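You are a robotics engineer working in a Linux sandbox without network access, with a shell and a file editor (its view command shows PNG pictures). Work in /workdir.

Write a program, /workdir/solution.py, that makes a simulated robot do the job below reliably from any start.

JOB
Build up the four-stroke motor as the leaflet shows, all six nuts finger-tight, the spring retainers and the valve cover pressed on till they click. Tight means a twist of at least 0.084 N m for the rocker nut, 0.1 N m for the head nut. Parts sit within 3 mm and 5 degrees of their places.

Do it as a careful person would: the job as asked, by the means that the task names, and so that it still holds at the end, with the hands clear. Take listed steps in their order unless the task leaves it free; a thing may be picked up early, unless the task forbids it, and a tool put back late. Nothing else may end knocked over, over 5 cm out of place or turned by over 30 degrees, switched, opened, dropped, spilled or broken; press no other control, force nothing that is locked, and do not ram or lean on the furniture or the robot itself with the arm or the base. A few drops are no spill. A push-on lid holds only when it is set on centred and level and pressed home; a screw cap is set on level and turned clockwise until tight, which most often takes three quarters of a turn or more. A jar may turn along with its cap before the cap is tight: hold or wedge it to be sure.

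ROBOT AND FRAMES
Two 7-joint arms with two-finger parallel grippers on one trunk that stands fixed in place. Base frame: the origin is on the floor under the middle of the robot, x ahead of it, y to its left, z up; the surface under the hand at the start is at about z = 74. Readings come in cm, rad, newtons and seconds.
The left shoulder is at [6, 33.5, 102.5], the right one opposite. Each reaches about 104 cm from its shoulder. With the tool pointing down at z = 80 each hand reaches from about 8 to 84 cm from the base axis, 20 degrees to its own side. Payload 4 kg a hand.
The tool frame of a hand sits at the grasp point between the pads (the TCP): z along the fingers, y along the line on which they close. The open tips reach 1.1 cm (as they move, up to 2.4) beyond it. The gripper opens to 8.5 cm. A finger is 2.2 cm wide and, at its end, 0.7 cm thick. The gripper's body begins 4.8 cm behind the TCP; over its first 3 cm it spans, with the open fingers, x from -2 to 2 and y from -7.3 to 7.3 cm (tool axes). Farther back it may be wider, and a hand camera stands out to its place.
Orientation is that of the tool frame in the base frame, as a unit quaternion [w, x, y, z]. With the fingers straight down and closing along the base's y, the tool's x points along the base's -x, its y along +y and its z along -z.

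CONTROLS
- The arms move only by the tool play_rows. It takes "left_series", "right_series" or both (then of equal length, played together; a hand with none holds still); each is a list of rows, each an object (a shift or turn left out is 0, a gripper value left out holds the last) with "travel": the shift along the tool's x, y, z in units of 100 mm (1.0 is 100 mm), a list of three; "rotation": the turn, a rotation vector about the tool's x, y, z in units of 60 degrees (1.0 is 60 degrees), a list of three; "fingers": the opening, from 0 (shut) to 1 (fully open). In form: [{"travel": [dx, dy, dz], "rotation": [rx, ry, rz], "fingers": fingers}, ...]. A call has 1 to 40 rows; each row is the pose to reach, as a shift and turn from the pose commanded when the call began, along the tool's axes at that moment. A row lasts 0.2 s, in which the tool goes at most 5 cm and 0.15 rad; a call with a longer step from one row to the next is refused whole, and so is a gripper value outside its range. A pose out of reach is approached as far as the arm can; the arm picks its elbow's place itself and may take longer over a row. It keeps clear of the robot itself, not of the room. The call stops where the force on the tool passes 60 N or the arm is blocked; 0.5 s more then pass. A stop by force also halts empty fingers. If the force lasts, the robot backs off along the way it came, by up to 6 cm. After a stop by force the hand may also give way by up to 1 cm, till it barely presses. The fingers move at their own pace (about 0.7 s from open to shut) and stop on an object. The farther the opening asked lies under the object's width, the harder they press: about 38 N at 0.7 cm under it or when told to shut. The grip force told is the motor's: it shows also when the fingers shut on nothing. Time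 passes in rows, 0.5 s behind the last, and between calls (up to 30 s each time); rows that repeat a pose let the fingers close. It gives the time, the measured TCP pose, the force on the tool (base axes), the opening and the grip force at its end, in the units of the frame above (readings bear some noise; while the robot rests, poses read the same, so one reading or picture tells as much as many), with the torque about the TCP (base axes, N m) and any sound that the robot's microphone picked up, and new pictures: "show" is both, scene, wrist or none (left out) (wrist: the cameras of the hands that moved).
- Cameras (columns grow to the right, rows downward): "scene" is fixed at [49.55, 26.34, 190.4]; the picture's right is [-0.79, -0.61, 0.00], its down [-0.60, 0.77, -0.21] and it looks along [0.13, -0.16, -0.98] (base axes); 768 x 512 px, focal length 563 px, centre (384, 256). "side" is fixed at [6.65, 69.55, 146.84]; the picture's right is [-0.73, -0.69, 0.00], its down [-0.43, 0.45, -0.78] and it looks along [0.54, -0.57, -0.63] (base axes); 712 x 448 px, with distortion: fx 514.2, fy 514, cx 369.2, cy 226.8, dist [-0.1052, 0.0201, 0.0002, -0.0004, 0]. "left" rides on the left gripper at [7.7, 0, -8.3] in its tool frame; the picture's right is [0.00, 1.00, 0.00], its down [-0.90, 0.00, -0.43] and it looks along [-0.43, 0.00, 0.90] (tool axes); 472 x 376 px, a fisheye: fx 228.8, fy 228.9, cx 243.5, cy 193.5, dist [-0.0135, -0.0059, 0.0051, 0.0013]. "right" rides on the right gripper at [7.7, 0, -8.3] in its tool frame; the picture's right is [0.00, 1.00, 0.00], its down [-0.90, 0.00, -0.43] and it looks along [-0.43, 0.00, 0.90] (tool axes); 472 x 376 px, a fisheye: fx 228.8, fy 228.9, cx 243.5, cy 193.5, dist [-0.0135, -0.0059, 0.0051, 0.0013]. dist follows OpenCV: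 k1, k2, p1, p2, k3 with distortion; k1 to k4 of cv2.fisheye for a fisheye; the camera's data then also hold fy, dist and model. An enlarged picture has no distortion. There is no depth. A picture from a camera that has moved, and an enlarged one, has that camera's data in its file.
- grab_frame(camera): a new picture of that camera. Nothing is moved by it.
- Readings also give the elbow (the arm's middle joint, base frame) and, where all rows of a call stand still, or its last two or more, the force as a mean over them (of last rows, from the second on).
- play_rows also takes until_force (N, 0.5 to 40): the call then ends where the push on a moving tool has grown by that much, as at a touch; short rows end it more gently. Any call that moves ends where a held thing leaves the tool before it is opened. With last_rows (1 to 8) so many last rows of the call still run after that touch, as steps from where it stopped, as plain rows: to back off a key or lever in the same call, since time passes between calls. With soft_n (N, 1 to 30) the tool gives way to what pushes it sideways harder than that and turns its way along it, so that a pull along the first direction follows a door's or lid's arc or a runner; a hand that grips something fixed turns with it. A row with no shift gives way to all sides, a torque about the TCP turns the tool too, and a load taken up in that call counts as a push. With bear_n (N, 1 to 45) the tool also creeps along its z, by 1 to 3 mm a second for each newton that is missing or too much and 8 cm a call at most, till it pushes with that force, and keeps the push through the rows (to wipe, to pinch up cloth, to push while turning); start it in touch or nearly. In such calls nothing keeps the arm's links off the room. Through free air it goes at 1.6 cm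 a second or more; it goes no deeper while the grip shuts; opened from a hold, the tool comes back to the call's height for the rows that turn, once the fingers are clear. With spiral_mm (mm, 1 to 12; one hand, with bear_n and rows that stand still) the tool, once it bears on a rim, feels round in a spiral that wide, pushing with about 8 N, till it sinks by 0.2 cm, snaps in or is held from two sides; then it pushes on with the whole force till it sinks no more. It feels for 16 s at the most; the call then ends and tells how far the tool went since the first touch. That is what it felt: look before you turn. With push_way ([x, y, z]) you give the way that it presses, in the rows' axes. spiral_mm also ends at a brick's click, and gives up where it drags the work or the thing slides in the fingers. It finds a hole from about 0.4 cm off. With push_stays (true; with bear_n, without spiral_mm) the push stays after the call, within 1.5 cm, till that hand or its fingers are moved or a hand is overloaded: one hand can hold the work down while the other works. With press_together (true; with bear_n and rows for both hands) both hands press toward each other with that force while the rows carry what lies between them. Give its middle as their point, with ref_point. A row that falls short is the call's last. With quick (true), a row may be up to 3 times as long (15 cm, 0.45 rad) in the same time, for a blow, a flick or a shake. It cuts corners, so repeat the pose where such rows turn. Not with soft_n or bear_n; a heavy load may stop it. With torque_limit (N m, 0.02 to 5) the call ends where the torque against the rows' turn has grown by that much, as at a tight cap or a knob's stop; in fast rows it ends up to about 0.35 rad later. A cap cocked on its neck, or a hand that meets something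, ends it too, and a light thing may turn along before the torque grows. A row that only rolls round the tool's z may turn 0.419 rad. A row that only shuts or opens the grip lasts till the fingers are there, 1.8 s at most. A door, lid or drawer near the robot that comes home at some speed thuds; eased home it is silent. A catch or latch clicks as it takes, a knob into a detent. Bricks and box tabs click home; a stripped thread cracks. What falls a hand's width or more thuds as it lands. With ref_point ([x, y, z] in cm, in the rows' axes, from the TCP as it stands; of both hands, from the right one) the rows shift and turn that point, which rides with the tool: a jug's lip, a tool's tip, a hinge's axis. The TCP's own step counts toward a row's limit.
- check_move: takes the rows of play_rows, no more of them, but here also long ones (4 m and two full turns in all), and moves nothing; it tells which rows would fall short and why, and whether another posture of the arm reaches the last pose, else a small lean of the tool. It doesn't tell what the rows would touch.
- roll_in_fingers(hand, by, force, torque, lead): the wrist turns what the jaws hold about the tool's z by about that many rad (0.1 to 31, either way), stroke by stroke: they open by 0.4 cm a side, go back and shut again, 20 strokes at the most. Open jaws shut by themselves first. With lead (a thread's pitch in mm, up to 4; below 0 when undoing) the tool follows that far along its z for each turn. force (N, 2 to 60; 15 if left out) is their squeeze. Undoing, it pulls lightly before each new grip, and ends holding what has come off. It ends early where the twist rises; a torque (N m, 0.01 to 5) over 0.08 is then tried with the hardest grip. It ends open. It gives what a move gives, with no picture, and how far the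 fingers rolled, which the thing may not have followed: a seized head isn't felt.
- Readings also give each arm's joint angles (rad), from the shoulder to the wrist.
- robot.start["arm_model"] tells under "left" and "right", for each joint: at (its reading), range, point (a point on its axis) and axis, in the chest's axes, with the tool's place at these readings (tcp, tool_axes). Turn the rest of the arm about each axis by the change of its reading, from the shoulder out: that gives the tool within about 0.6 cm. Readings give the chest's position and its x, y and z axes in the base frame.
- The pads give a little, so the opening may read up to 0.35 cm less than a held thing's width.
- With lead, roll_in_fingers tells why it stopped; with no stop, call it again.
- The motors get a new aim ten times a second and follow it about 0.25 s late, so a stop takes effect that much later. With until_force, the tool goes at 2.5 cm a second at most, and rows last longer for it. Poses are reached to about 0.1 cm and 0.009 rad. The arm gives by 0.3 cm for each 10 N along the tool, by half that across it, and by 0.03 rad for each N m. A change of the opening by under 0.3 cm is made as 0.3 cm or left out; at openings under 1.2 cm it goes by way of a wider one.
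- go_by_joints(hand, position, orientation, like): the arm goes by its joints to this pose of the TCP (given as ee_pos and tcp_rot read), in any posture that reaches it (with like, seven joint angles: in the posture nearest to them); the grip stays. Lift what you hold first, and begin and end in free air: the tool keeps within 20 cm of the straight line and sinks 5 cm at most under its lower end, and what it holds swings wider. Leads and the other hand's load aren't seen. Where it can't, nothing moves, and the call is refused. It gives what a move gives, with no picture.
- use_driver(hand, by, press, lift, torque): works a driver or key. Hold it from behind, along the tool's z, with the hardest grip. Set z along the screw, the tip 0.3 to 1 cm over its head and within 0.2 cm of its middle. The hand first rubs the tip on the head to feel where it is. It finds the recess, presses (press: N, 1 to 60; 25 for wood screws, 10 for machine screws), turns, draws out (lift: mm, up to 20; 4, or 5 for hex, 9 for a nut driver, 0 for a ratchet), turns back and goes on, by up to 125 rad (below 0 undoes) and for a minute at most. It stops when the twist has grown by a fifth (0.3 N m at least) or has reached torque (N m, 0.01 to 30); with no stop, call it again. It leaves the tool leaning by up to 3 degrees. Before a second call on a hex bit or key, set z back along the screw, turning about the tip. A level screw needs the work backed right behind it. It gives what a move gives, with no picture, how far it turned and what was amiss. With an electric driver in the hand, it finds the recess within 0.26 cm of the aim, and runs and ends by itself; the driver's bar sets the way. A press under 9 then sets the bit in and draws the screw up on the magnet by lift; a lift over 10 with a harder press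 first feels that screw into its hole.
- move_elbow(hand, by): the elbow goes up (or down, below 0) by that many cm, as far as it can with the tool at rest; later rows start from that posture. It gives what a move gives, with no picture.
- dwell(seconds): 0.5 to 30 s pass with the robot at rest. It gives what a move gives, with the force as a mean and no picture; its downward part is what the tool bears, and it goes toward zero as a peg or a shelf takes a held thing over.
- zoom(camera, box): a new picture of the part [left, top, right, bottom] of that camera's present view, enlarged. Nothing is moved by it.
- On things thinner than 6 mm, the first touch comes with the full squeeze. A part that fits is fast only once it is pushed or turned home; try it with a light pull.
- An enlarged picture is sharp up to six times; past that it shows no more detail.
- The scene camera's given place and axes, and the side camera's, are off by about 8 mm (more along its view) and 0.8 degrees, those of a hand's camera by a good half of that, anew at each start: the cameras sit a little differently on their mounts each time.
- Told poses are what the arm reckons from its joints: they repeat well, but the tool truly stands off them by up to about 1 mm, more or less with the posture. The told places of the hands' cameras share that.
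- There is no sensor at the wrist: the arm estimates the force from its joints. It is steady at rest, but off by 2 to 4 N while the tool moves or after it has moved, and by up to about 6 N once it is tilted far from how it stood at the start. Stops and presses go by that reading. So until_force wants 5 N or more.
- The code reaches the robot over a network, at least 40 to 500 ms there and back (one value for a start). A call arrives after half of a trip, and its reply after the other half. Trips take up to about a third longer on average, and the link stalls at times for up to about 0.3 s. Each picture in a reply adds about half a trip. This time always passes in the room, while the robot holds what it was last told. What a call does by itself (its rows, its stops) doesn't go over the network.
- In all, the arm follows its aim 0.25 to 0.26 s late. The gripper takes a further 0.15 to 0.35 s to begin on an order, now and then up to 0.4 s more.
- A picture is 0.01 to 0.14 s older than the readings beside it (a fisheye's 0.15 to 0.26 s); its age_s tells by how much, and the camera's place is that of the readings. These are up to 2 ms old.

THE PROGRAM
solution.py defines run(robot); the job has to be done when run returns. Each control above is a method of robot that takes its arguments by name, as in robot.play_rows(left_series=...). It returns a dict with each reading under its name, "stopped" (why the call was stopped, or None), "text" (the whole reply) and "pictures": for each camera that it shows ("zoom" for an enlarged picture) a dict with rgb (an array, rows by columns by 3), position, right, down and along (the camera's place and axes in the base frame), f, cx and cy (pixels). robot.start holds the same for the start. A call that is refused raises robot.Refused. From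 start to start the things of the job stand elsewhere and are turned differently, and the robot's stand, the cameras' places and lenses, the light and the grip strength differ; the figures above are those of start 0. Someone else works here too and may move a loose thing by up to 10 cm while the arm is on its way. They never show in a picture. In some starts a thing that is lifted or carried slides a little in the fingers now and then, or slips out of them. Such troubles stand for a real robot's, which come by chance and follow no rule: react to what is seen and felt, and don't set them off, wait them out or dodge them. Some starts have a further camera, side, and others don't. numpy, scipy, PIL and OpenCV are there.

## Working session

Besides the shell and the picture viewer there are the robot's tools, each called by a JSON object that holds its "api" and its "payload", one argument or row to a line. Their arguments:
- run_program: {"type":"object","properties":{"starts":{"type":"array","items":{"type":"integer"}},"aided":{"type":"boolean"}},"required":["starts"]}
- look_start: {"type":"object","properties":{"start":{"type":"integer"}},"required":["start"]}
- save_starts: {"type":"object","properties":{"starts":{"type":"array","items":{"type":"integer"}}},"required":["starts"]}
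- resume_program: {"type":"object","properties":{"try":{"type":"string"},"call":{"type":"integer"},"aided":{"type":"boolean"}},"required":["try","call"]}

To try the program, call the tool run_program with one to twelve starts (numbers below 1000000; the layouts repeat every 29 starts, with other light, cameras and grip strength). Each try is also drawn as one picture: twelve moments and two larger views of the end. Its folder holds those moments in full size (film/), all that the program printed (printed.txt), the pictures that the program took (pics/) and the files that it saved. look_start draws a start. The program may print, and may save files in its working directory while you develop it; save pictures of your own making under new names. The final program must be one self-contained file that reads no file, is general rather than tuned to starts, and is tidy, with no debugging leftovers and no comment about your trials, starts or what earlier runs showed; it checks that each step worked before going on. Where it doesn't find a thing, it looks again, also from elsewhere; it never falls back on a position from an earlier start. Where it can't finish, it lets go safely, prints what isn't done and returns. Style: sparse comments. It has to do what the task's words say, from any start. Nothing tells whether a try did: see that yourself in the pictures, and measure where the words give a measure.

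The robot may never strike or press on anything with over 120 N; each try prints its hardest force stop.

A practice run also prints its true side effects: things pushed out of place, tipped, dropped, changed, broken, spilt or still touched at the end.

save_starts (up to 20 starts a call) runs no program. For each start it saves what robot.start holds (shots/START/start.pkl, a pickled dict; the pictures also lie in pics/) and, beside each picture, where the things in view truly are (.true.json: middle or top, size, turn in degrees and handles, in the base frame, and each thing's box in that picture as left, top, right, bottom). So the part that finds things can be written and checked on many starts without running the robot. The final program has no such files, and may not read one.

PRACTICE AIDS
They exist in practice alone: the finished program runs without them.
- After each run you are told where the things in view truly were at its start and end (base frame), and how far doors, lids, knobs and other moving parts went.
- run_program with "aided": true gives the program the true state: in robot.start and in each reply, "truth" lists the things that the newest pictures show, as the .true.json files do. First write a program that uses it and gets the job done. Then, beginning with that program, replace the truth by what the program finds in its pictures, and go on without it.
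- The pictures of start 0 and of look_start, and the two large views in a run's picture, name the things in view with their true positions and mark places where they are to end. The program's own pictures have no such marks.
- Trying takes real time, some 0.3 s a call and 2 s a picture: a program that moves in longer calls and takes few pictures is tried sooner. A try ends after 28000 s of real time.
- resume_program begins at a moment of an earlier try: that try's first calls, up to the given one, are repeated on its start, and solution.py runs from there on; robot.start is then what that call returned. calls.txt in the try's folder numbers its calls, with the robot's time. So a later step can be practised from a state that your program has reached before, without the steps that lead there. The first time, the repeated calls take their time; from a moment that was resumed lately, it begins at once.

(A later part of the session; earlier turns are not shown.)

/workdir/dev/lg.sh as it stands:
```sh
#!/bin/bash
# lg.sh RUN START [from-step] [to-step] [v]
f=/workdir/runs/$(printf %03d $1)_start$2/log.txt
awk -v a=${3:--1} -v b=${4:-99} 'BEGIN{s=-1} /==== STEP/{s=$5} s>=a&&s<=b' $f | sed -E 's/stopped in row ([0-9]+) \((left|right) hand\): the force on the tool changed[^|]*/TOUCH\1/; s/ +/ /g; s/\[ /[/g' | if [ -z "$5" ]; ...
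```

```bash
cd /workdir && cat src/30_arm.py src/50_plan.py
```

```text
# ---------------------------------------------------------------- one arm

UPPER, FORE, HAND = 42.1, 31.4, 31.0
SPAN = 73.2
ELBOW_UP = [-0.55, 0.35, -0.5, 1.6, 0.15, 1.3, 1.5]
Posture = namedtuple("Posture", "span bend roll lean")


def camera_pose(picture):
    axes = np.array([picture["right"], picture["down"], picture["along"]], float).T
    return Pose(picture["position"], turn(rotvec(axes)))


def between(a, b, stride=4.5, swing=0.14):
    """Poses that lead from a to b, a row apart."""
    spin = rotvec(a.R.T @ b.R)
    n = int(max(1, np.ceil(norm(b.p - a.p) / stride), np.ceil(norm(spin) / swing)))
    return [Pose(a.p + (b.p - a.p) * i / n, a.R @ turn(spin * i / n)) for i in range(1, n + 1)]


def lean(pose):
    """The turn that takes a tool from straight down to this pose's slant."""
    return rotvec(tipping(-UP, pose.R[:, 2]))


def mount_error(views):
    """How the camera sits off its given place, from pictures of the pads at several openings."""
    tool, camera = views[0].tool, views[0].pose
    sights = [(view, pads_shape(round(view.width, 2)), ()) for view in views]
    guesses = [tool.moved(depth * camera.R[:, 2]) for depth in np.linspace(-1.5, 1.5, 7)]
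    fits = []
    for _, pads in search(views[1], sights[1][1], guesses, 1.4, 0.04) + search(views[2], sights[2][1], guesses, 1.4, 0.04):
        for reach in (0.35, 0.2):
            pads = fit(sights, pads, vec(0.4, 0.4, 0.5, 0.008, 0.008, 0.008), reach=reach, pivot=tool.inv()(camera.p), prior=tool)
        fits.append((np.mean([agreement(view, shape, pads)[0] for view, shape, _ in sights]), pads))
    quality, pads = max(fits, key=lambda item: item[0])
    return quality, camera.inv() @ tool @ pads.inv() @ camera


class Arm:
    def __init__(self, robot, side):
        self.robot, self.side = robot, side
        self.sign = 1 if side == "left" else -1
        self.load, self.dropped, self.clicked = None, None, False
        first, second = robot.start["arm_model"][side]["point"][:2]
        self.shoulder = vec(*first[:2], second[2]) + robot.start["chest position"]
        self.note(robot.start)
        self.lens = robot.start["pictures"][side]
        self.mount = self.pose.inv() @ camera_pose(self.lens)
        self.mount_error = Pose()
        self.home = Pose((40, 46 * self.sign, 106), downward(np.pi))

    def note(self, reply, aim=None):
        def reading(name):
            return np.array(reply[f"{self.side}_{name}"], float)

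        self.pose = Pose(reading("ee_pos"), Rotation.from_quat(np.roll(reading("tcp_rot"), -1)).as_matrix())
        self.joints, self.width = reading("joint angles"), float(reading("grip_width"))
        self.text, self.stopped, self.time = reply["text"], reply["stopped"], reply["time_s"]
        self.aim = aim if aim and "is now the measured" not in self.text and self.is_at(aim, 1.5) else self.pose
        sound = re.search("heard:.*(snap|click|pop)", self.text)
        self.clicked = sound[1] != "pop" if sound else self.clicked
        slipped = "left the tool" in (self.stopped or "")
        self.stopped = None if slipped else self.stopped
        if self.load and (slipped or self.width < self.load.grip.least):
            self.dropped, self.load = replace(self.load.part, pose=self.load.pose), None
            raise Trouble(f"the {self.dropped.kind.name} slipped out")

    def is_at(self, pose, within=0.3):
        return norm(pose.p - self.pose.p) < within and norm(rotvec(pose.R.T @ self.pose.R)) < 0.04

    @property
    def is_tangled(self):
        return bool(np.abs(self.joints[:6:2]).max() > 2.2 or self.joints[1] < 0)

    def posture(self, pose):
        """With the elbow up: the shoulder's distance from the wrist, the wrist's bend and roll, and the upper arm's lean."""
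        x, y, z = np.moveaxis(pose.R, -1, 0)
        out = pose.p - HAND * z - self.shoulder
        span = np.linalg.norm(out, axis=-1, keepdims=True)
        along = np.minimum((UPPER ** 2 - FORE ** 2 + span ** 2) / (2 * span), UPPER - 0.1)
        elbow = out * along / span + unit(UP - out * out[..., 2:] / span ** 2) * np.sqrt(UPPER ** 2 - along ** 2)
        forearm = unit(out - elbow)
        hinge = np.cross(forearm, z)
        bend = np.arccos(dot(forearm, z)) * np.sign(dot(hinge, np.cross(UP, out)))
        return Posture(span[..., 0], bend, np.arctan2(-dot(hinge, x), -dot(hinge, y)), dot(elbow, unit(out * (1, 1, 0))) / UPPER)

    def reaches(self, pose):
        posture = self.posture(pose)
        return (34 < posture.span) & (posture.span <= SPAN) & (0.3 < posture.bend) & (posture.bend < 1.93) & (posture.lean > 0.08)

    def within_reach(self, pose, pivot=None):
        """The pose, leant to or from the shoulder about the pivot as far as the arm's joints ask for."""
        if self.reaches(pose):
            return pose
        pivot = pose.p if pivot is None else pivot
        turns = turn(np.outer(np.outer(np.arange(0, 1, 0.005), (1, -1)), unit(np.cross(pose.p - self.shoulder, UP))))
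        leant = Pose(pivot + turns @ (pose.p - pivot), turns @ pose.R)
        return leant.pick(np.argmax(self.reaches(leant)))

    def route(self, *corners, fineness=1):
        """Poses from corner to corner; the hand turns the way round that the wrist allows."""
        def yaw(pose):
            plain = heading(-(turn(lean(pose)).T @ pose.R)[:, 0])
            rough = np.pi + heading(pose.p - self.shoulder) - self.posture(pose).roll
            return rough + wrap(plain - rough)

        path = []
        for a, b in zip(corners, corners[1:]):
            (lean_a, lean_b), (yaw_a, yaw_b) = map(lean, (a, b)), map(yaw, (a, b))
            n = fineness * int(np.ceil(max(0.1, norm(b.p - a.p) / 4.0, np.hypot(norm(lean_b - lean_a), yaw_b - yaw_a) / 0.13)))
            path += [Pose(a.p + t * (b.p - a.p), turn(lean_a + t * (lean_b - lean_a)) @ downward(yaw_a + t * (yaw_b - yaw_a)))
                     for t in np.arange(1, n + 1) / n]
        return path

    def play(self, path, width=None, **options):
        grip = {} if width is None else {"fingers": float(np.clip(width / 8.5, 0, 1))}
        rows = [{"travel": (step.p / 10).tolist(), "rotation": (rotvec(step.R) * 3 / np.pi).tolist(), **grip}
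                for step in (self.aim.inv() @ pose for pose in path)]
        reply = self.robot.play_rows(**{f"{self.side}_series": rows}, **options)
        self.note(reply, None if reply["stopped"] or "bear_n" in options else path[-1])

    def settle(self):
        for _ in range(5):
            before = self.pose
            self.note(self.robot.dwell(seconds=0.5), self.aim)
            if norm(self.pose.p - before.p) < 0.06:
                break
        if not self.is_at(self.aim, 0.12):
            self.aim = Pose(self.pose.p, self.aim.R)

    def follow(self, path, width=None):
        """Plays a path of any length, and takes it up again where the arm lags behind."""
        goal, stalls = path[-1], 0
        while stalls < 3:
            self.play((path + [goal])[:40], width)
            if self.stopped:
                break
            if self.aim is goal:
                return
            gaps = [norm(pose.p - self.aim.p) + 10 * norm(rotvec(pose.R.T @ self.aim.R)) for pose in path[:40]]
            reached = int(np.argmin(gaps))
            stalls += reached < 38
            path = between(self.aim, path[reached])[:-1] + path[reached:]
        raise Trouble(f"the {self.side} arm did not get through")

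    def move(self, pose, width=None, stride=4.5):
        self.follow(between(self.aim, pose, stride), width)

    def fingers(self, width):
        self.play([self.aim], width)

    def feel(self, pose, stride, force=6):
        """Goes toward the pose, and tells whether it met something on the way."""
        way = unit(pose.p - self.aim.p)
        for attempt in range(8):
            start, aim, path = self.pose, self.aim, between(self.aim, pose, stride)
            self.play(path[:40], until_force=force)
            if "on the row's line" in self.text:
                self.aim = Pose(aim.p + way * ((self.pose.p - aim.p) @ way), pose.R)
            if self.stopped and attempt and (self.pose.p - start.p) @ way < 0.1:
                return True
            if not self.stopped and len(path) <= 40:
                break
        return bool((pose.p - self.pose.p) @ way > 0.13)

    def bear(self, force, rows=1, **options):
        """Presses straight down."""
        self.play([self.aim] * rows, bear_n=force, push_way=(-self.aim.R[2]).tolist(), **options)

    def roll_left(self):
        """How much farther the wrist can turn clockwise."""
        return 2.6 - self.posture(self.aim).roll

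    def twist(self, path, torque):
        """Turns along the path till the torque has grown by that much; gives the angle that it made."""
        yaws = np.unwrap([pose.yaw for pose in [self.aim] + path])
        self.play(path, torque_limit=torque)
        return yaws[0] - yaws[1 + np.argmin([norm(rotvec(pose.R.T @ self.pose.R)) for pose in path])]

    def unwind(self):
        """Turns the wrist off its end stop."""
        roll = self.sign * self.joints[6]
        if abs(roll) > 2.9:
            self.move(self.aim @ flat(0, 0, 0, -0.5 * np.sign(roll)))

    def unfold(self, pose):
        """Goes by the joints into the elbow-up posture, if it can."""
        quaternion = np.roll(Rotation.from_matrix(pose.R).as_quat(), 1).tolist()
        with suppress(self.robot.Refused):
            self.note(self.robot.go_by_joints(hand=self.side, position=pose.p.tolist(), orientation=quaternion, like=ELBOW_UP), pose)

    def pixel(self, points):
        """Where points show in the hand camera's wide picture."""
        local = (self.pose @ self.mount @ self.mount_error).inv()(points)
        side = np.linalg.norm(local[:, :2], axis=1) + 1e-9
        angle = np.arctan2(side, local[:, 2])
        bent = angle * np.polyval([*self.lens["dist"][::-1], 1], angle ** 2)
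        return local[:, :2] * (bent / side)[:, None] * (self.lens["f"], self.lens["fy"]) + (self.lens["cx"], self.lens["cy"])

    def zoom(self, points):
        """An enlarged picture that takes in these points."""
        pixels, size = self.pixel(np.array(points, float)), vec(*self.lens["rgb"].shape[1::-1])
        low = np.clip(np.floor(pixels.min(axis=0)), 0, size - 24)
        high = np.clip(np.ceil(pixels.max(axis=0)), low + 24, size)
        picture = self.robot.zoom(camera=self.side, box=[int(v) for v in (*low, *high)])["pictures"]["zoom"]
        return View(picture["rgb"], camera_pose(picture) @ self.mount_error, picture["f"],
                    (picture["cx"] - 0.5, picture["cy"] - 0.5), self.pose, self.width)

    def look(self, centre, radius):
        axes = (self.pose @ self.mount).R.T[:2]
        return self.zoom(centre + radius * np.vstack([axes, -axes]))

    def overview(self, x, y, half):
        """A sharp picture of a square of the table."""
        centre, cross = vec(x, y, TABLE), (half / 2 + 1) * np.array([EX, -EX, EY, -EY])
        return merge([self.zoom(centre + half / 2 * vec(dx, dy, 0) + cross) for dx, dy in ((-1, -1), (-1, 1), (1, 1), (1, -1))], centre, half)

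    def calibrate(self):
        self.mount_error, views = Pose(), []
        self.settle()
        for width in (8.5, 5.0, 2.0):
            self.fingers(width)
            y = width / 2 + 1.2
            views.append(self.zoom(self.pose([(1.1, y, -2.8), (1.1, -y, -2.8), (-1.1, 0, -2.6), (1.1, 0, 3.2)])))
        quality, self.mount_error = mount_error(views)
        return quality > 0.7


# ---------------------------------------------------------------- choosing an arm and a hold

SLANTS = (0, 2, 4, 6, 7.5, 9, 12, 16, 20, 25, 30, 35, 40, 45, 50)
CRAMPED = vec(np.inf, 6.0, 2.5, 1.0, 0.3, 0.0)
Stroke = namedtuple("Stroke", "arm tool shift goal")


@dataclass
class Plan:
    """Grasp is the tool's pose in the frame of the part as it lies, hold is that pose once it is held."""
    cost: float
    risk: float
    arm: Arm
    grip: Grip
    opening: float
    grasp: Pose
    hold: Pose
    start: Pose
    goal: Pose
    fall: float
    is_final: bool
    is_rough: bool


def slant(pose):
    return np.degrees(np.arccos(np.clip(np.abs(pose.R[..., 2, 2]), 0, 1)))


def is_upright(pose):
    return pose.R[2, 2] > 0.9


def alike(pose, period):
    """The poses in which the part would look the same."""
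    if abs(pose.R[2, 2]) < 0.9:
        return [pose]
    return [pose @ flat(0, 0, 0, yaw) for yaw in np.arange(0, 2 * np.pi - 0.01, period or np.pi / 18)]


def holds(kind, grip, start, goal):
    """Tool poses in the part's frame that keep the pads off the ground, their costs, and the fall that is left at the goal."""
    offsets = np.array([(x, 0, z) for x in np.arange(-0.95, 0.96, 0.05) for z in np.arange(0.1, 1.21, 0.05)])
    bite = np.minimum(offsets[:, 2], 1.1 - np.abs(offsets[:, 0]))
    floors = [(start.R[2], kind.ground(start) + (0.05 if grip.fall else 0.1) - start.p[2]),
              (UP, grip.floor) if is_upright(goal) else (goal.R[2], TABLE + 0.1 - goal.p[2])]
    angles = range(-180, 180, 5) if grip.turning else sorted({side * angle for angle in SLANTS for side in (-1, 1)})
    for flip, angle in itertools.product((0, np.pi), angles):
        R = grip.axes @ downward(flip, np.radians(angle))
        if any(R[:, 2] @ up > -0.48 or R[:, 0] @ up < -0.78 or abs(R[:, 1] @ up) > 0.1 for up, _ in floors):
            continue
        tips = grip.centre + offsets @ R.T
        sunk, fall = (np.maximum(0, floor - 1e-3 - tips @ up + 1.1 * abs(R[:, 0] @ up)) for up, floor in floors)
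        merit = np.where(fall > 0, np.minimum(bite, 0.3), bite) - 0.1 * np.abs(offsets[:, 0]) + 0.01 * offsets[:, 2] - 0.03 * fall
        merit *= (sunk == 0) & (fall <= grip.fall)
        for i in {np.argmax(merit * (side * offsets[:, 0] > aside)) for side, aside in ((1, -1), (1, 0.57), (-1, 0.57))}:
            if merit[i] > (0.01 if grip.fall else 0.1):
                yield Pose(tips[i] - R[:, 2] * tip_depth(grip.width), R), 0.3 / bite[i] + 1.5 * (merit[i] < merit.max() - 1e-6), fall[i]


def strain(arm, tools, rise, best_roll=0.0):
    """The cost of tool poses for the arm, which must also be able to rise from them."""
    span, bend, roll, _ = arm.posture(tools)
    cost = (slant(tools) / 18) ** 2 + 0.12 * np.maximum(0, span - 66) + 0.1 * (roll - best_roll) ** 2 + 2 * np.maximum(0, abs(bend - 1.2) - 0.5)
    return np.where(arm.reaches(tools) & arm.reaches(tools.raised(rise)) & (abs(roll) < 2.7), cost, np.inf)


def tolerated(pose, grip):
    """The poses into which the closing pads may force a part that lies in this pose, and the risk of each."""
    across, centre = unit(np.cross(UP, pose.R @ grip.axes[:, 1])), pose(grip.centre)
    for skew, sway in itertools.product(range(-grip.skew, grip.skew + 1, 10), range(-grip.sway, grip.sway + 1, 6)):
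        forced = pose.turned(about_z(np.radians(skew)) @ turn(np.radians(sway) * across), centre)
        yield forced, bool(skew) + (skew / 25) ** 2 + bool(sway) + 3 * (sway / max(grip.sway, 1)) ** 2


def cheapest(terrain, arm, tools, costs, width, target, limit):
    """The index of the best of the tool poses, and its cost for want of room and of a view of the target."""
    best, order = (limit, None, 0.0), np.argsort(costs)
    for batch in (order[:3], order[3:20], order[20:]):
        batch = batch[costs[batch] < best[0]]
        if len(batch):
            eyes = tools.pick(batch)(arm.mount.p)
            sight = eyes[:, None] + np.linspace(0, 0.8, 12)[:, None] * (target[batch] - eyes)[:, None]
            risks = CRAMPED[terrain.room(tools.pick(batch), width)] + 2.5 * (terrain.depth(sight, 2) > 0)
            for miss in terrain.misses:
                risks += 3 * (np.linalg.norm(tools.p[batch] - miss.p, axis=1) < 1.5) * (np.abs(tools.R[batch, :, 1] @ miss.R[:, 1]) > 0.96)
            i = np.argmin(costs[batch] + risks)
            best = min(best, (costs[batch[i]] + risks[i], batch[i], risks[i]), key=lambda item: item[0])
    return best


def choose(arms, terrain, kind, starts, goals, step=None, rough=False):
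    """The best way to take a part in one of the starts and bring it to one of the goals, or None.

    With a step, the goals are seats on the motor. Rough allows grasps that turn or tip the part.
    """
    options, ground = [], kind.ground(starts[0])
    for grip in kind.grips:
        if norm(grip.attitude.R[2] - starts[0].R[2]) > 0.7:
            continue
        ways = [(start, *way) for start in starts for way in (tolerated(start, grip) if rough else [(start, 0.0)])]
        begins, risks = stack([forced for _, forced, _ in ways]), vec(*(risk for _, _, risk in ways))
        opening = grip.width + grip.gap + 0.4 * bool(rough and grip.skew)
        for (hold, cost, fall), arm in itertools.product(holds(kind, grip, starts[0], goals[0]), arms):
            if (step or kind in (GASKET, HEAD)) and slant(goals[0] @ hold) > grip.slant + 0.5:
                continue
            tools, ends = begins @ hold, stack(goals).raised(fall) @ hold
            tools = tools.raised(np.maximum(0, ground + 0.08 - tools(finger_shape(round(opening, 1)).corners)[..., 2].min(axis=1)))
            sight = unit(hold(arm.mount.p) - kind.shape.centre)
            cost += 4 * (kind is ROD and abs(sight[2]) > 0.96) + 8 * (grip.turning and sight @ starts[0].R[2] < 0.45)
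            taking = cost + risks + strain(arm, tools, 4.0 if kind is ROD else 2.0)
            giving = strain(arm, ends, *((step.rise, -2.0 * bool(step.pitch)) if step else (2.0,)))
            options.append((taking.min() + giving.min(), arm, grip, opening, hold, fall, ways, begins, tools, ends, taking, giving))
    plan, limit = None, np.inf
    for bound, arm, grip, opening, hold, fall, ways, begins, tools, ends, taking, giving in sorted(options, key=lambda option: option[0]):
        if bound >= limit:
            break
        first, i, risk = cheapest(terrain, arm, tools, taking, opening, begins(kind.shape.centre), limit - giving.min())
        if i is not None:
            second, j, _ = cheapest(terrain, arm, ends, giving, grip.width + 0.6, ends(hold.inv()(kind.shape.centre)), limit - first)
            if j is not None:
                start, limit = ways[i][0], first + second
                plan = Plan(limit, risk + ways[i][2], arm, grip, opening, start.inv() @ tools.pick(i), hold, start, goals[j], fall, bool(step), rough)
    return plan


def vantage(arms, terrain, part):
    """The arm and the tool pose for a close look at the part from above; the pose is None if there is no room."""
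    ways = np.array(list(itertools.product(np.arange(24) * np.pi / 12, (0, 0.25, 0.5, 0.7), (6, 10, 15, 21))))
    tools = stack([Pose(part.centre, downward(yaw, tilt)) @ Pose(-(away + part.kind.shape.radius) * UP) for yaw, tilt, away in ways])
    offers = []
    for arm in arms:
        costs = strain(arm, tools, 1.0) + 0.2 * ways[:, 2] + 1.5 * arm.is_at(arm.home, 2)
        offers.append((*cheapest(terrain, arm, tools, costs, 8.5, np.tile(part.centre, (len(ways), 1)), np.inf), arm))
    _, i, _, arm = min(offers, key=lambda offer: offer[0])
    return arm, None if i is None else tools.pick(i)


def rakes(arms, terrain, part):
    """Strokes of the shut fingers that sweep a part toward the open, the best first."""
    tall = cv2.distanceTransform(np.uint8(terrain.layers[0] < 500), cv2.DIST_L2, 3) * CELL
    points, fingers = part.pose(part.kind.shape.skin[::5]) - part.centre, finger_shape(0.0).skin
    fingers = fingers[fingers[:, 2] > -1.5]

    def ease(spot):
        far = min(norm((spot - arm.shoulder)[:2]) for arm in arms)
        gaps = [tall[terrain.cells(spot)]] + [norm((spot - ball)[:2]) - BALL_RADIUS for ball in terrain.balls]
        return min(*gaps, 9) - 0.4 * max(0, far - 68)

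    strokes = [(ease(part.centre + length * way) - ease(part.centre), length, way)
               for way in level(ring(1, 72), 0) @ about_z(np.pi / 72) for length in (3, 5, 7, 9, 11, 13)
               if terrain.height(part.centre + 0.8 * points + np.arange(0, length + 1)[:, None, None] * way).max() < part.ground + 0.1]
    for _, length, way in sorted((stroke for stroke in strokes if stroke[0] > 0.3), key=lambda stroke: 0.15 * stroke[1] - stroke[0]):
        tools = []
        for flip, tilt, sway in itertools.product((-1, 1), range(-12, 13, 4), range(-15, 36, 5)):
            R = turn(np.radians(sway) * np.cross(UP, way)) @ downward(heading(way) + flip * np.pi / 2, np.radians(tilt))
            tips = fingers @ R.T
            lift = part.ground + 0.12 - tips[:, 2].min() - part.centre[2]
            lead = (tips[tips[:, 2] + lift < points[:, 2].max()] @ way).max() + 0.35 - (points @ way).min()
            middle = np.cross(UP, way) * (R[:, 2] * tip_depth(0) @ np.cross(UP, way))
            tools += [Pose(part.centre + lift * UP - lead * way - middle + aside * np.cross(UP, way), R) for aside in (0, -0.45, 0.45)]
        tools = stack(tools)
        costs = np.array([strain(arm, tools, 2.0) + strain(arm, tools.moved(length * way), 2.0) for arm in arms]) + np.tile((0, 1, 1), len(tools.p) // 3)
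        left, room = np.flatnonzero(np.isfinite(costs.min(axis=0))), 9
        for along in np.linspace(0, length + 0.35, int(length / 1.5) + 2):
            room = np.minimum(room, terrain.room(tools.pick(left).moved(along * way), 0))
            left, room = left[room > 0], room[room > 0]
        if len(left):
            i = left[np.argmin(costs.min(axis=0)[left] + CRAMPED[room])]
            yield Stroke(arms[costs[:, i].argmin()], tools.pick(i), (length + 0.35) * way, part.pose.moved(length * way))
```

```bash
cd /workdir && grep -n "def cover_shape" -A12 src/15_shape.py; grep -n "UPSIDE_DOWN\|ALONG_X\|ALONG_Y" src/1[05]*.py | head; cat src/40_terrain.py; cat src/27_detect.py
```

```text
216:def cover_shape():
217-    shape = Shape(0.2).prism(oblong(-3.8, 3.8, -4.5, 4.5, 0.75), 0, 6.13)
218-    return shape.prism(oblong(-1.2, 1.2, -2.8, 2.8, 0.35), 6.2, 7.3).trace(level(oblong(-0.9, 0.9, -2.5, 2.5), 7.6))
219-
220-
221-def ball_shape(r):
222-    shape = Shape(0.3)
223-    shape.balls = [(0 * UP, r)]
224-    rings = [level(ring(r * np.cos(a), 24), r * np.sin(a)) for a in (-1.4, -0.7, *np.linspace(0, 1.4, 10))]
225-    for pair in zip(rings, rings[1:]):
226-        shape.solid(*pair)
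227-    return shape
228-
src/15_shape.py:129:ALONG_X = Pose(R=turn(np.pi / 2 * EY))
src/15_shape.py:130:ALONG_Y = Pose(R=turn(-np.pi / 2 * EX))
src/15_shape.py:131:UPSIDE_DOWN = Pose(R=turn(np.pi * EY))
src/15_shape.py:152:    return shape.add(Shape(0.3).peg(0, 0, 1.9, 6.0, 6.7).peg(0, 0, 0.7, 6.7, 8.7), ALONG_X.raised(2.95))
src/15_shape.py:186:    return shape.add(plug, ALONG_Y.raised(1.5)).add(ports, ALONG_X.moved(vec(0, -1.3, 1.5)))
src/15_shape.py:213:    return shape.add(Shape(0.15).prism(side, 0.65, 0.85).prism(side, -0.85, -0.65), ALONG_X)
# ---------------------------------------------------------------- what stands in the way

CORNER, EXTENT, CELL = vec(20, -76), vec(90, 156), 0.1
MARGINS = (0.0, 0.1, 0.3, 0.6, 1.0, 1.6)
CEILING, TRAY_HEIGHT = 29.0, 3.0


def clutter_map(views, parts):
    """Heights of all that is neither table nor one of the parts: what is left once the rays to bare wood are cut out."""
    cell, states, fixtures = 3 * CELL, [], [part for part in parts if part.kind in (BALL, LEAFLET)]
    for view in views:
        odd = np.uint8(view.mask("foreign") & ~view.cover([part.body for part in parts], 0.45))
        odd = cv2.morphologyEx(cv2.morphologyEx(odd, cv2.MORPH_OPEN, np.ones((5, 5))), cv2.MORPH_CLOSE, np.ones((13, 13)))
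        unseen = view.cover([view.hand] + [part.body for part in fixtures], 0.5) | (view.rgb.max(axis=2) == 0)
        states.append((1 + odd) * ~unseen)
    top = np.zeros((EXTENT / cell).round().astype(int), np.float32)
    solid = np.ones(top.shape, bool)
    for height in [*np.arange(0.5, 4, 0.5), *np.arange(4, CEILING + 0.1)]:
        clear, seen = np.zeros((2, *top.shape), np.uint8)
        for view, state in zip(views, states):
            first, right, below = view.pixel(level(CORNER + cell * vec((0.5, 0.5), (0.5, 1.5), (1.5, 0.5)), TABLE + height))
            layer = cv2.warpAffine(state, np.column_stack([right - first, below - first, first]), top.shape[::-1],
                                   flags=cv2.INTER_NEAREST | cv2.WARP_INVERSE_MAP)
            clear |= layer == 1
            seen += layer == 2
        spread = ndimage.binary_dilation(solid, iterations=2) & (seen > 1) & (3 < height < 14)
        solid = (solid & ((seen > 0) | (height > 0.5)) | spread) & (clear == 0)
        top[solid] = height + 0.5
    if len(fixtures) == BALL.count + LEAFLET.count:
        back = int((min(part.pose.p[0] for part in fixtures) - 4 - CORNER[0]) / cell)
        top[back:] = np.minimum(top[back:], TRAY_HEIGHT)
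    return cv2.morphologyEx(top, cv2.MORPH_OPEN, np.ones((3, 3)))


class Terrain:
    """Heights over the table, as they are and widened by each of the margins. Misses: tool poses that came to nothing."""

    def __init__(self, clutter, parts, misses):
        self.misses, self.balls = misses, [part.pose.p for part in parts if part.kind is BALL]
        height = np.int16(100 * clutter).repeat(3, axis=0).repeat(3, axis=1)
        bodies = [part.pose(body) for part in parts if part.kind is not BALL for body in part.kind.shape.bodies]
        drawn = np.zeros_like(height)
        for body in sorted(bodies, key=lambda body: body[:, 2].max()):
            outline = cv2.convexHull(np.int32(((body[:, :2] - CORNER) / CELL - 0.5)[:, ::-1] * 16))
            cv2.fillConvexPoly(drawn, outline, 100 * float(body[:, 2].max() - TABLE), shift=4)
        height = np.maximum(height, drawn)
        self.layers = [height]
        for i in range(1, round(MARGINS[-1] / CELL) + 1):
            height = cv2.dilate(height, cv2.getStructuringElement((cv2.MORPH_RECT, cv2.MORPH_CROSS)[i % 2], (3, 3)))
            if np.isclose(MARGINS, i * CELL).any():
                self.layers.append(height)

    def cells(self, points):
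        cells = np.clip((points[..., :2] - CORNER) / CELL, 0, vec(*self.layers[0].shape) - 1).astype(int)
        return cells[..., 0], cells[..., 1]

    def height(self, points, layer=0):
        return self.layers[layer][self.cells(points)] / 100 + TABLE

    def depth(self, points, layer):
        """How far the points would have to rise to be clear. Low down, there is room under a ball."""
        depth = self.height(points, layer) - points[..., 2]
        for centre in self.balls:
            x, y, z = np.moveaxis(points - centre, -1, 0)
            half = np.sqrt(np.maximum(0, (BALL_RADIUS + 0.2 + MARGINS[layer]) ** 2 - x * x - y * y))
            depth = np.where((half > 0) & (z + 4 > -half), np.maximum(depth, half - z), depth)
        return depth.max(axis=-1)

    def room(self, tools, width):
        """The number of margins that the hand keeps in each of these poses; 0 where it touches."""
        fingers, wrist = finger_shape(round(width, 1)).skin, wrist_points()
        room, left = np.zeros(len(tools.p), int), np.arange(len(tools.p))
        for layer, wider in enumerate((1, 3, 4, 5, 5)):
            for stride in (23, 5, 1):
                for points, margin, gap in ((wrist, wider, 0.3 if layer else 0.05), (fingers, layer, 0.04)):
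                    batches = np.array_split(left, len(left) * len(points) // stride // 100000 + 1)
                    left = np.concatenate([batch[self.depth(tools.pick(batch)(points[::stride]), margin) < -gap] for batch in batches])
            room[left] += 1
        return room

    def in_the_open(self, shape, pose):
        """The pose, moved to a bare place that both arms reach with ease, in all its turns."""
        distance = cv2.distanceTransform(np.uint8(self.layers[0] == 0), cv2.DIST_L2, 3) * CELL
        spots = np.array([(x, y) for x in np.arange(36, 55, 2.0) for y in np.arange(-28, 29, 2.0)])
        room = distance[self.cells(spots)] - shape.radius
        spot = spots[np.argmax(np.minimum(room, 7) - 0.08 * np.linalg.norm(spots - (47, 0), axis=1))]
        pose = pose.moved(vec(*(spot - pose(shape.centre)[:2]), TABLE - pose(shape.corners)[:, 2].min()))
        return [pose.turned(about_z(yaw), vec(*spot, 0)) for yaw in np.arange(24) * np.pi / 12]


ON_TABLE = vec(0.5, 0.5, 0.01, 0.002, 0.002, 0.2)


def spots(view, kind, taken):
    """Places on the table where a patch of the kind's colour and size lies amid wood, with their merit."""
    height = TABLE + kind.resting(kind.laid_out)(kind.shape.centre)[2]
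    r = kind.size * view.f / (view.pose.p[2] - height)
    shrink = max(1, int(r / 4))

    def blurred(mask, sigma):
        return ndimage.gaussian_filter(cv2.blur(np.float32(mask), (shrink, shrink))[::shrink, ::shrink], sigma * r / shrink)

    patch = blurred(view.mask(kind.colour) & ~taken, 0.6)
    merit = patch * blurred(view.mask("wood") & ~taken, 1.6) / (blurred(~taken, 1.6) + 0.01)
    merit *= np.minimum(1, blurred(view.mask("crisp") & ~taken, 1.0) * r / 4)
    peaks = np.argwhere((patch == ndimage.maximum_filter(patch, int(2 * r / shrink) + 1)) & (merit > 0.08))
    inner = [np.clip(np.min([u, v, len(patch) - v, patch.shape[1] - u]) * shrink / r, 0.3, 1) for v, u in peaks]
    return [(merit[v, u] * share, view.on_level(vec(u, v) * shrink, height)) for (v, u), share in zip(peaks, inner)]


def rating(view, part, screens):
    """How well edges and colour bear the part out in this view, from 0 to 1."""
    if part.kind.colour == "grey" and part.ground > TABLE + 0.3:
        return agreement(view, *part.body, screens)[0]
    inside, hidden = view.cover([part.body]), view.cover(screens, 0.1)
    around = view.cover([part.body], 0.8) & ~view.cover([part.body], 0.3) & ~hidden
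    colour = view.mask(part.kind.colour)
    share, halo = (colour[mask].sum() / (mask.sum() + 1) for mask in (inside & ~hidden, around))
    return agreement(view, *part.body, screens)[0] * np.interp(share, (0, 0.3), (0.55, 1)) * (1 - 0.7 * halo)


def in_sight(view, part, screens):
    whole = len(part.kind.shape.outline(part.pose.inv()(view.pose.p))[0])
    return len(visible(view, *part.body, screens)[0]) / whole


def judge(part, views, screens):
    """Refines the part's pose on all views that show it, and rates it."""
    shares = np.array([in_sight(view, part, screens + [view.hand]) for view in views])
    best = [i for i in np.argsort(-shares)[:3] if shares[i] > max(0.3, 0.6 * shares.max())]
    sights = [(views[i], part.kind.shape, screens + [views[i].hand]) for i in best]
    if sights:
        part.pose = fit(sights, part.pose, ON_TABLE, reach=0.3)
        own = [Part(part.kind, fit([sight], part.pose, vec(0.2, 0.2, 0.02, 0, 0, 0.01), reach=0.25)) for sight in sights]
        ratings = [rating(view, seen, hiding) for seen, (view, _, hiding) in zip(own, sights)]
        part.quality = float((np.mean(ratings) + max(ratings)) / 2 * min(1, 0.3 + shares.max()))
    return part


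def on_table(views, kind, known, attitudes):
    """All that might be a part of this kind on the table, apart from what is known."""
    screens = [part.body for part in known]
    offers = [(merit, spot, view) for view in views for merit, spot in spots(view, kind, view.cover(screens + [view.hand], 0.12))]
    grain, tried, found = np.clip(0.03 * kind.shape.radius, 0.07, 0.2), [], []
    for _, spot, view in sorted(offers, key=lambda offer: -offer[0]):
        if len(tried) >= (24 if kind in LARGE else 3 * kind.count + 8) or kind in LARGE and any(part.quality > 0.6 for part in found):
            break
        if spot[0] > 95 or any(norm(spot - other) < 0.3 * kind.size + 0.3 for other in tried):
            continue
        tried.append(spot)
        near = [part.body for part in known if norm(part.centre - spot) < part.kind.shape.radius + kind.shape.radius + 6]
        showing = [v for v in views if v.shows(v.pixel(spot), -50)]
        for attitude in attitudes:
            guesses = kind.guesses((*spot[:2], TABLE), attitude, grain)
            best = [pose for score, pose in search(view, kind.shape, guesses, 0.4 + 0.6 * kind.size, grain, near + [view.hand]) if score > 0.07]
            turned_round = [pose for pose in best if norm(rotvec(pose.R.T @ best[0].R)) > 1.2]
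            found += [judge(Part(kind, pose), showing, near) for pose in best[:1] + turned_round[:1]]
    return found


def on_motor(views, kind, known):
    """All that might be a part of this kind on the ends of the block's foot or on top of the motor."""
    motor = [part for part in known if part.mounted or part.kind is BLOCK]
    block = next(part for part in motor if part.kind is BLOCK)
    screens, offers = [part.body for part in motor], []
    top = DECK if any(part.kind is HEAD for part in motor) else BLOCK_TOP + 0.1

    def is_free(pose):
        points = pose(kind.shape.skin[::7]) + 0.25 * UP
        return not any(shape.hides(place.inv()(points), place.inv()(pose.p + 200 * UP), -0.2).any() for shape, place in screens)

    for x, y in itertools.product(np.linspace(-8, 8, 7), np.linspace(-4, 4, 4)):
        spot = block.pose(vec(x, y, top if abs(x) < 6 else 0.7))
        probe = Part(kind, kind.guesses(spot, UPRIGHT, 9)[0])
        view = max(views, key=lambda view: in_sight(view, probe, screens + [view.hand]))
        for attitude in kind.attitudes if in_sight(view, probe, screens + [view.hand]) > 0.4 else ():
            ranked = search(view, kind.shape, kind.guesses(spot, attitude, 0.1), 1.4, 0.07, screens + [view.hand])
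            offers += [offer for offer in ranked[:3] if is_free(offer[1])][:1]
    found = [judge(Part(kind, pose), views, screens) for _, pose in sorted(offers, key=lambda offer: -offer[0])[:20]]
    return [part for part in found if part.quality > 0.6]


def in_holder(views, known, untouched):
    """The rods that stand in their holder."""
    rods = [Part(ROD, holder.pose @ Pose((x, 0, 0.6)), 0.65) for holder in known if holder.kind is HOLDER for x in (-2.35, 2.35)]
    return [rod for rod in rods if untouched or judge(replace(rod, quality=0), views, [part.body for part in known]).quality > 0.22]


def candidates(views, kind, known, untouched):
    """Once the work has begun, a part may also have fallen over, or onto the motor."""
    if kind is ROD:
        return in_holder(views, known, untouched) + ([] if untouched else on_table(views, kind, known, kind.attitudes))
    found = on_table(views, kind, known, kind.attitudes[:1 if untouched else None])
    if kind in SMALL and kind is not ROCKER and any(part.mounted for part in known) and all(part.quality < 0.55 for part in found):
        found += on_motor(views, kind, known)
    return found


def best_outline(views, kind, guesses, slack):
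    """The guess whose outline is best matched in all the views; a list of one or none."""
    def merit(pose):
        scores, counts = np.array([agreement(view, kind.shape, pose, [view.hand]) for view in views]).T
        return scores @ counts / (counts.sum() + 50)

    fits = [fit([(view, kind.shape, [view.hand]) for view in views], pose, slack, reach=0.9) for pose in guesses]
    return [Part(kind, pose, 1.0) for pose in sorted(fits, key=merit)[-1:] if merit(pose) > 0.2]


def find_ball(views):
    grid = [Pose((x, y, TABLE + 10.4)) for x in (83, 89) for y in np.arange(-42, 43, 6)]
    offers = [offer for view in views for pose in grid if view.shows(view.pixel(pose.p), -40)
              for offer in search(view, BALL.shape, [pose], 3.5, 0.25, [view.hand])]
    return best_outline(views, BALL, [pose for _, pose in sorted(offers, key=lambda offer: -offer[0])[:4]], vec(1, 1, 0.3, 0, 0, 0))


def find_leaflets(views):
    """Each shows as a long, straight edge with wood before it and paper behind it."""
    feet = np.stack(np.meshgrid(np.arange(72, 88, 0.1), np.arange(-90, 80, 0.5), TABLE + 0.2, indexing="ij"), axis=-1)[:, :, 0]
    total, count = np.zeros((2, *feet.shape[:2]))
    for view in views:
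        foreign, pixels = 100 * np.float32(view.mask("foreign"))[..., None], view.pixel(feet)
        before, behind = (view.sample(foreign, view.pixel(feet + shift))[..., 0] for shift in (-EX, vec(2, 0, 3.5)))
        total += view.shows(pixels) * (behind - 2 * before - 0.55 - view.sample(view.trend, pixels)[..., 0])
        count += view.shows(pixels)
    merit, found = ndimage.uniform_filter1d(total / np.maximum(count, 1), 84, axis=1, mode="constant"), []
    for _ in range(LEAFLET.count):
        i, j = np.unravel_index(merit.argmax(), merit.shape)
        merit[:, max(0, j - 84):j + 84] = -9
        near = [view for view in views if abs(view.pose.p[1] - feet[i, j, 1]) < 50]
        guesses = [Pose(feet[i, j] + vec(0, y, -0.2)) for y in np.arange(-10.5, 11, 1.5)]
        found += best_outline(near, LEAFLET, guesses, vec(0.3, 1, 0, 0, 0, 0.002)) if near else []
    return found


def overlap(a, b):
    def pierces(part, other):
        foot = vec(*part.centre[:2], max(part.ground + 0.25, part.centre[2] - 1.5))
        return other.kind.shape.hides(other.pose.inv()([foot]), other.pose.inv()(part.centre + 4 * UP), 0.2)[0]

    return pierces(a, b) or pierces(b, a)
```

```bash
cd /workdir && cat dev/dbg.py; cat dev/b.py; cat dev/drop.py; cat dev/ev.sh
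```

```text
# ======== development hooks
import time, pickle, zlib, base64, traceback, os
np.set_printoptions(precision=2, suppress=True, linewidth=220)
_log = open('log.txt', 'w'); META = []; D = dict(n=0, t=0, view=None, t0=time.time())
SKIP = ()
KN = {k.name: k for k in LARGE + SMALL + (ROD, BALL, LEAFLET, GASKET_STAND)}
def log(*a): print(f"[{D['n']} {D['t']:.0f}s]", *a, file=_log, flush=True)
def extra(t): return ' | '.join(l.split('; the commanded pose now lies')[0].replace('the commanded pose is now the measured one', 'RESYNC') for l in t.split('\n') if l and not any(l.startswith(k) for k in ('left_', 'right_', 'chest', 'left joints', 'right joints', 'time_s', 'stops so far')))
def pp(P): return (P.p, P.R)
def pr(P): return f"{P.p} r{np.degrees(rotvec(P.R)).round(1)}"
class Spy:
    def __init__(s, robot):
        s._r = robot; s.start = dict(robot.start); s.Refused = robot.Refused
        if RESUME:
            D['n'] = RESUME['n']; s.start.update(s.dwell(seconds=.5)); s.start['pictures'] = {c: s.grab_frame(camera=c)['pictures'][c] for c in ('left', 'right')}
    def __getattr__(s, k):
        f = getattr(s._r, k)
        def g(**kw):
            try: r = f(**kw)
            except Exception as e: log('REFUSED', k, str(e)[:300]); raise
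            D['truth'] = r.get('truth', D.get('truth')); D['n'] += 1; D['t'] = r.get('time_s', D['t'])
            if k in ('play_rows', 'roll_in_fingers'):
                side = kw.get('hand') or ('left' if 'left_series' in kw else 'right'); rows = kw.get(side + '_series', [])
                o = {a: b for a, b in kw.items() if not a.endswith('series') and a != 'push_way'}
                log('   .', side[0], len(rows), o or '', f"g{rows[0]['fingers']*8.5:.1f}" if rows and 'fingers' in rows[0] else '', np.array(r[side + '_ee_pos']), 'e', (np.array(r[side + '_ee_pos']) - D.pop('goal').p if 'goal' in D else ''), 'F', np.array(r[side + '_ft_force']).round(1), 'M%.2f' % r[side + '_moment'][2], 'w', r[side + '_grip_width'], r[side + '_grip_force'], 'q', np.array(r[side + '_joint angles']).round(1), extra(r['text'])[:230])
            if k == 'dwell' and 'arm' in D: log('   . dwell', np.array(r[D['arm'].side + '_ee_pos']), 'e', np.array(r[D['arm'].side + '_ee_pos']) - D['arm'].aim.p, extra(r['text'])[:80])
            return r
        return g
_zoom = Arm.zoom
def zoom(s, points):
    v = _zoom(s, points); v.n = D['n']; D['view'] = v; return v
Arm.zoom = zoom
def tru(c):
    T = D.get('truth'); T = T.get('things') if isinstance(T, dict) else T
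    if not T: return ''
    t = min(T, key=lambda t: norm(t['centre'] - c)); return f"TRUE {t['name']} {t['centre'] - c} y{t['yaw']} t{t['tilt']} {t['foot_top_z']}"
def shot(tag, job, part, before, after, q):
    v = D['view']
    META.append(dict(n=v.n, tag=tag, kind=part.kind.name, cam=pp(v.pose), f=v.f, c=v.centre, tool=pp(v.tool), w=v.width, before=pp(before), after=pp(after), q=q,
                     others=[(o.kind.name, *pp(o.pose)) for o in job.parts if o is not part] + ([(job.load.part.kind.name, *pp(job.load.pose))] if job.load and job.load.part is not part else [])))
    pickle.dump(META, open('meta.pkl', 'wb'))
    d = after.p - before.p
    log(tag, part.kind.name, 'q', q, 'd(base)', d, 'd(tool)', d @ v.tool.R, 'r(tool)', np.degrees(rotvec(after.R @ before.R.T) @ v.tool.R).round(1), 'at', after.p, tru(after(part.kind.shape.centre)))
def hook(cls, name):
    def deco(f):
        old = getattr(cls, name); setattr(cls, name, lambda s, *a, **k: f(old, s, *a, **k))
    return deco
@hook(Arm, 'play')
def _(old, s, path, *a, **k):
    D['arm'] = s; D['goal'] = path[-1]; return old(s, path, *a, **k)
@hook(Bench, 'locate')
def _(old, s, arm, part, *a, **k):
    b = part.pose; r = old(s, arm, part, *a, **k); shot('locate', s, part, b, part.pose, round(float(part.quality), 2) if r else -1); return r
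_gauge = Bench.gauge
@hook(Bench, 'gauge')
def _(old, s, *a, **k):
    b = s.load.pose; r = old(s, *a, **k); shot('gauge', s, s.load.part, b, s.load.pose, round(r, 2)); return r
@hook(Job, 'sight')
def _(old, s, arm, step, *a, **k):
    c = s.carrier(step); b = c.pose; r = old(s, arm, step, *a, **k); shot('sight', s, c, b, c.pose, round(r, 2)); return r
@hook(Job, 'check')
def _(old, s, arm, part, *a, **k):
    global agreement
    seen, ag, b = [], agreement, part.pose
    def spy(view, shape, pose, screens=()):
        r = ag(view, shape, pose, screens); seen.append((r[0], pose)); return r
    agreement = spy
    try: r = old(s, arm, part, *a, **k)
    finally: agreement = ag
    q, pose = max(seen, key=lambda x: x[0]); shot('check', s, part, b, pose, round(q, 2))
    if part.kind is ROCKER_NUT: log('   ROCKERS', [tru(p.centre) for p in s.all_of(ROCKER, True)])
    return r
@hook(Bench, 'take')
def _(old, s, part, p):
    log('TAKE', part.kind.name, part.centre, 'q%.2f' % part.quality, p.arm.side, 'final' if p.is_final else 'SHIFT' if p.is_rough else 'UP', 'cost %.1f risk %.1f fall %.1f' % (p.cost, p.risk, p.fall), 'grip', part.kind.grips.index(p.grip), 'slant %.0f %.0f' % (slant(p.start @ p.grasp), slant(p.goal @ p.hold)), 'forced %.0f' % np.degrees(norm(rotvec(p.grasp.R @ p.hold.R.T))), 'roll %.1f %.1f' % (p.arm.posture(p.start @ p.grasp)[2], p.arm.posture(p.goal @ p.hold)[2]))
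    r = old(s, part, p)
    if not r: log('NOT TAKEN')
    return r
@hook(Bench, 'match')
def _(old, s, view, part, *a, **k):
    r = old(s, view, part, *a, **k); D.setdefault('m', []).append(r[0]); return r
@hook(Bench, 'inspect')
def _(old, s, part):
    b, v, D['m'] = part.pose, D['view'], []; r = old(s, part)
    if D['view'] is not v: shot('inspect', s, part, b, part.pose, round(float(part.quality), 2) if r else -1)
    log('   INSPECTED', part.kind.name, r, 'up %.1f' % part.pose.R[2, 2], np.round(D['m'], 2)); D['up'] = is_upright(part.pose) or not r; return r
@hook(Bench, 'rake')
def _(old, s, part, k):
    log('RAKE', part.kind.name, part.centre, k.arm.side, k.shift, 'slant %.0f' % slant(k.tool)); return old(s, part, k)
for _c, _n in ((Job, 'revisit'), (Job, 'make_room'), (Bench, 'survey'), (Bench, 'find_again'), (Arm, 'unfold'), (Bench, 'withdraw')):
    hook(_c, _n)(lambda old, s, *a, _n=_n: (log(_n.upper(), getattr(s, 'joints', '')), old(s, *a))[1])
@hook(Job, 'insert')
def _(old, s, step, place, yaw):
    old(s, step, place, yaw); l = s.load; h, b = l.hold, l.pose; q = _gauge(s); shot('bottom', s, l.part, b, l.pose, round(q, 2)); log('   seat err', l.pose.p - s.seat(step, place).raised(step.rest).p); l.hold = h
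@hook(Job, 'press')
def _(old, s, *a):
    r = old(s, *a); log('PRESSED', r); return r
@hook(Job, 'tighten')
def _(old, s, *a):
    r = old(s, *a); log('TIGHT', r); return r
@hook(Job, 'start_nut')
def _(old, s, *a):
    r = old(s, *a); log('STARTED', r); return r
@hook(Job, 'recover')
def _(old, s, *a):
    log('RECOVER')
    try: return old(s, *a)
    except Exception as e: log('TROUBLE in recover', repr(e), [f.name for f in traceback.extract_tb(e.__traceback__) if f.name not in ('_', '<lambda>')]); raise
@hook(Job, 'mount')#
def _(old, s, *a):
    try: return old(s, *a)
    except Exception as e:
        log('TROUBLE', repr(e), [f.name for f in traceback.extract_tb(e.__traceback__) if f.name not in ('_', '<lambda>')]); print('TROUBLE', D['n'], str(e)[:60]); raise
@hook(Bench, 'take_stock')
def _(old, s, views, *a, **k):
    had = list(s.parts); r = old(s, views, *a, **k)
    log('STOCK', 'sidesteps', len(s.sidesteps), ' '.join(f'{p.kind.name}({p.centre[0]:.0f},{p.centre[1]:.0f},{p.ground:.0f},{p.pose.R[2,2]:.0f}){p.quality:.2f}' for p in s.parts if p not in had), 'MISSING', [k.name for k in s.missing()])
    pickle.dump([dict(rgb=cv2.imencode('.jpg', v.rgb, [1, 97, cv2.IMWRITE_JPEG_SAMPLING_FACTOR, cv2.IMWRITE_JPEG_SAMPLING_FACTOR_444])[1], cam=pp(v.pose), f=v.f, c=v.centre, tool=pp(v.tool), w=v.width) for v in views], open(f"survey{D['n']}.pkl", 'wb')); return r
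def plain(p): return (p.kind.name, *pp(p.pose), p.quality, p.mounted)
@hook(Job, 'persist')
def _(old, s, step, place):
    i = [(a, b) for a in STEPS for b in a.places].index((step, place))
    if RESUME and i < RESUME['i']: return
    if i >= UNTIL or i in SKIP: return
    if i: pickle.dump(dict(n=D['n'], i=i, parts=[plain(p) for p in s.parts], stands=[plain(p) for p in s.stands], clutter=zlib.compress(np.uint8(s.clutter * 2).tobytes()), err={k: pp(a.mount_error) for k, a in ((a.side, a) for a in s.arms)}), open(f'state{i}.pkl', 'wb'))
    log('==== STEP', i, step.kind.name, place, 'real %.0f' % (time.time() - D['t0']))
    try: return old(s, step, place)
    except Exception as e:
        log('STEP FAILED', traceback.format_exc()); print('FAILED', i, repr(e)[:70])
        if i < 2 or s.load: raise
if RESUME:
    RESUME = pickle.loads(base64.b64decode(RESUME))
    @hook(Bench, 'wake')
    def _(old, s):
        for k, a in ((a.side, a) for a in s.arms): a.mount_error = Pose(*RESUME['err'][k])
        s.parts = [Part(KN[a], Pose(p, R), q, m) for a, p, R, q, m in RESUME['parts']]
        s.stands = [Part(KN[a], Pose(p, R), q, m) for a, p, R, q, m in RESUME.get('stands', [])]
        s.clutter = np.float32(np.frombuffer(zlib.decompress(RESUME['clutter']), np.uint8).reshape(300, 520) / 2)
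_run = run
def run(robot):
    try: _run(Spy(robot))
    except Exception as e: log(traceback.format_exc()); print('EXC', repr(e)[:100])
    import resource; log('END real %.0f cpu %.0f mem %d' % (time.time() - D['t0'], time.process_time(), resource.getrusage(0).ru_maxrss // 1024), {k: v for k, v in os.environ.items() if 'THREAD' in k})
"""b.py [until] [try_dir step] [extra.py]: builds solution.py with hooks"""
import sys,glob,base64,pickle
a=sys.argv[1:]; ex=[x for x in a if x.endswith('.py')]; a=[x for x in a if x not in ex]
s=''.join(open(f).read() for f in sorted(glob.glob('/workdir/src/*.py')))
R=None
if len(a)>2:
    raw=open(f'/workdir/runs/{a[1]}/state{a[2]}.pkl','rb').read(); R=base64.b64encode(raw).decode(); print('resume call',pickle.loads(raw)['n'])
s+=f'\nUNTIL={a[0] if a else 99}\nRESUME={R!r}\n'+open('/workdir/dev/dbg.py').read()+''.join(open(f).read() for f in ex)
open('/workdir/solution.py','w').write(s); compile(s,'s','exec')
SKIP = (3, 4, 5, 8, 10, 12, 14, 16)
DROPS = {}
class Done(BaseException): pass
@hook(Job, 'fetch')
def _(old, s, step, place):
    plan = old(s, step, place); k = step.kind; n = DROPS.get(k, 0); load = s.load; arm = load.arm
    rng = np.random.default_rng(D['n'])
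    spot = s.terrain().in_the_open(k.shape, load.pose)[0]
    if k not in (GASKET, HEAD, PLATE) and (n == 0 or n < 3 and D.get('up') and k is not SPRING):
        DROPS[k] = n + 1
        tool = Pose((*spot(k.shape.centre)[:2], TABLE), downward(np.pi + rng.uniform(-.8, .8), rng.uniform(.5, .9) * (k is not ROD)))
        tool = tool.raised(TABLE + rng.uniform(4, 7) - (tool @ load.hold.inv())(k.shape.corners)[:, 2].min())
        s.travel(arm, tool); arm.dropped, arm.load = replace(load.part, pose=load.pose), None
        arm.fingers(arm.width + 2.5); log('FORCED DROP', k.name, arm.dropped.centre); raise Trouble('forced drop')
    if step.pitch:
        s.travel(arm, (s.seat(step, place, (s.carrier(step).pose.inv() @ plan.goal).yaw) @ load.hold).raised(3)); s.gauge()
        s.put_down(load.part.pose); raise Done()
    return plan
@hook(Job, 'persist')
def _(old, s, *a):
    try: return old(s, *a)
    except Done: pass
#!/bin/bash
# ev.sh RUN START from to : condensed events
W=400 /workdir/dev/lg.sh $1 $2 $3 $4 | grep -a -v '\] sight\|\] bottom\|FIND_AGAIN\|RECOVER\|ROCKERS\|\] gauge .* q 0.[5-9].*d(tool) \[-\?0\.[01]\?[0-9]\? -\?0\.[01]\?[0-9]\? -\?0\.[01]\?[0-9]\?\] r(tool) \[-\?[0-4]\.[0-9]\? -\?[0-4]\.[0-9]\? -\?[0-4]\.' | sed -E 's/ [0-9]+s\]/]/; s/d\(base\) \[[^]]*\] //; s/ y-?[0-9.]+ t/ t/; s/ \[[0-9.]+, [0-9.]+\]$//; s/ roll .*//; s/ forced 0//; s/ risk 0.0//; s/ fall 0.0//; s/\(tool\)//g; s/0\.([0-9])/.\1/g; s/ r \[-?\.? ?[^]]*\] at/ at/' | cut -c1-${C:-150}
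```

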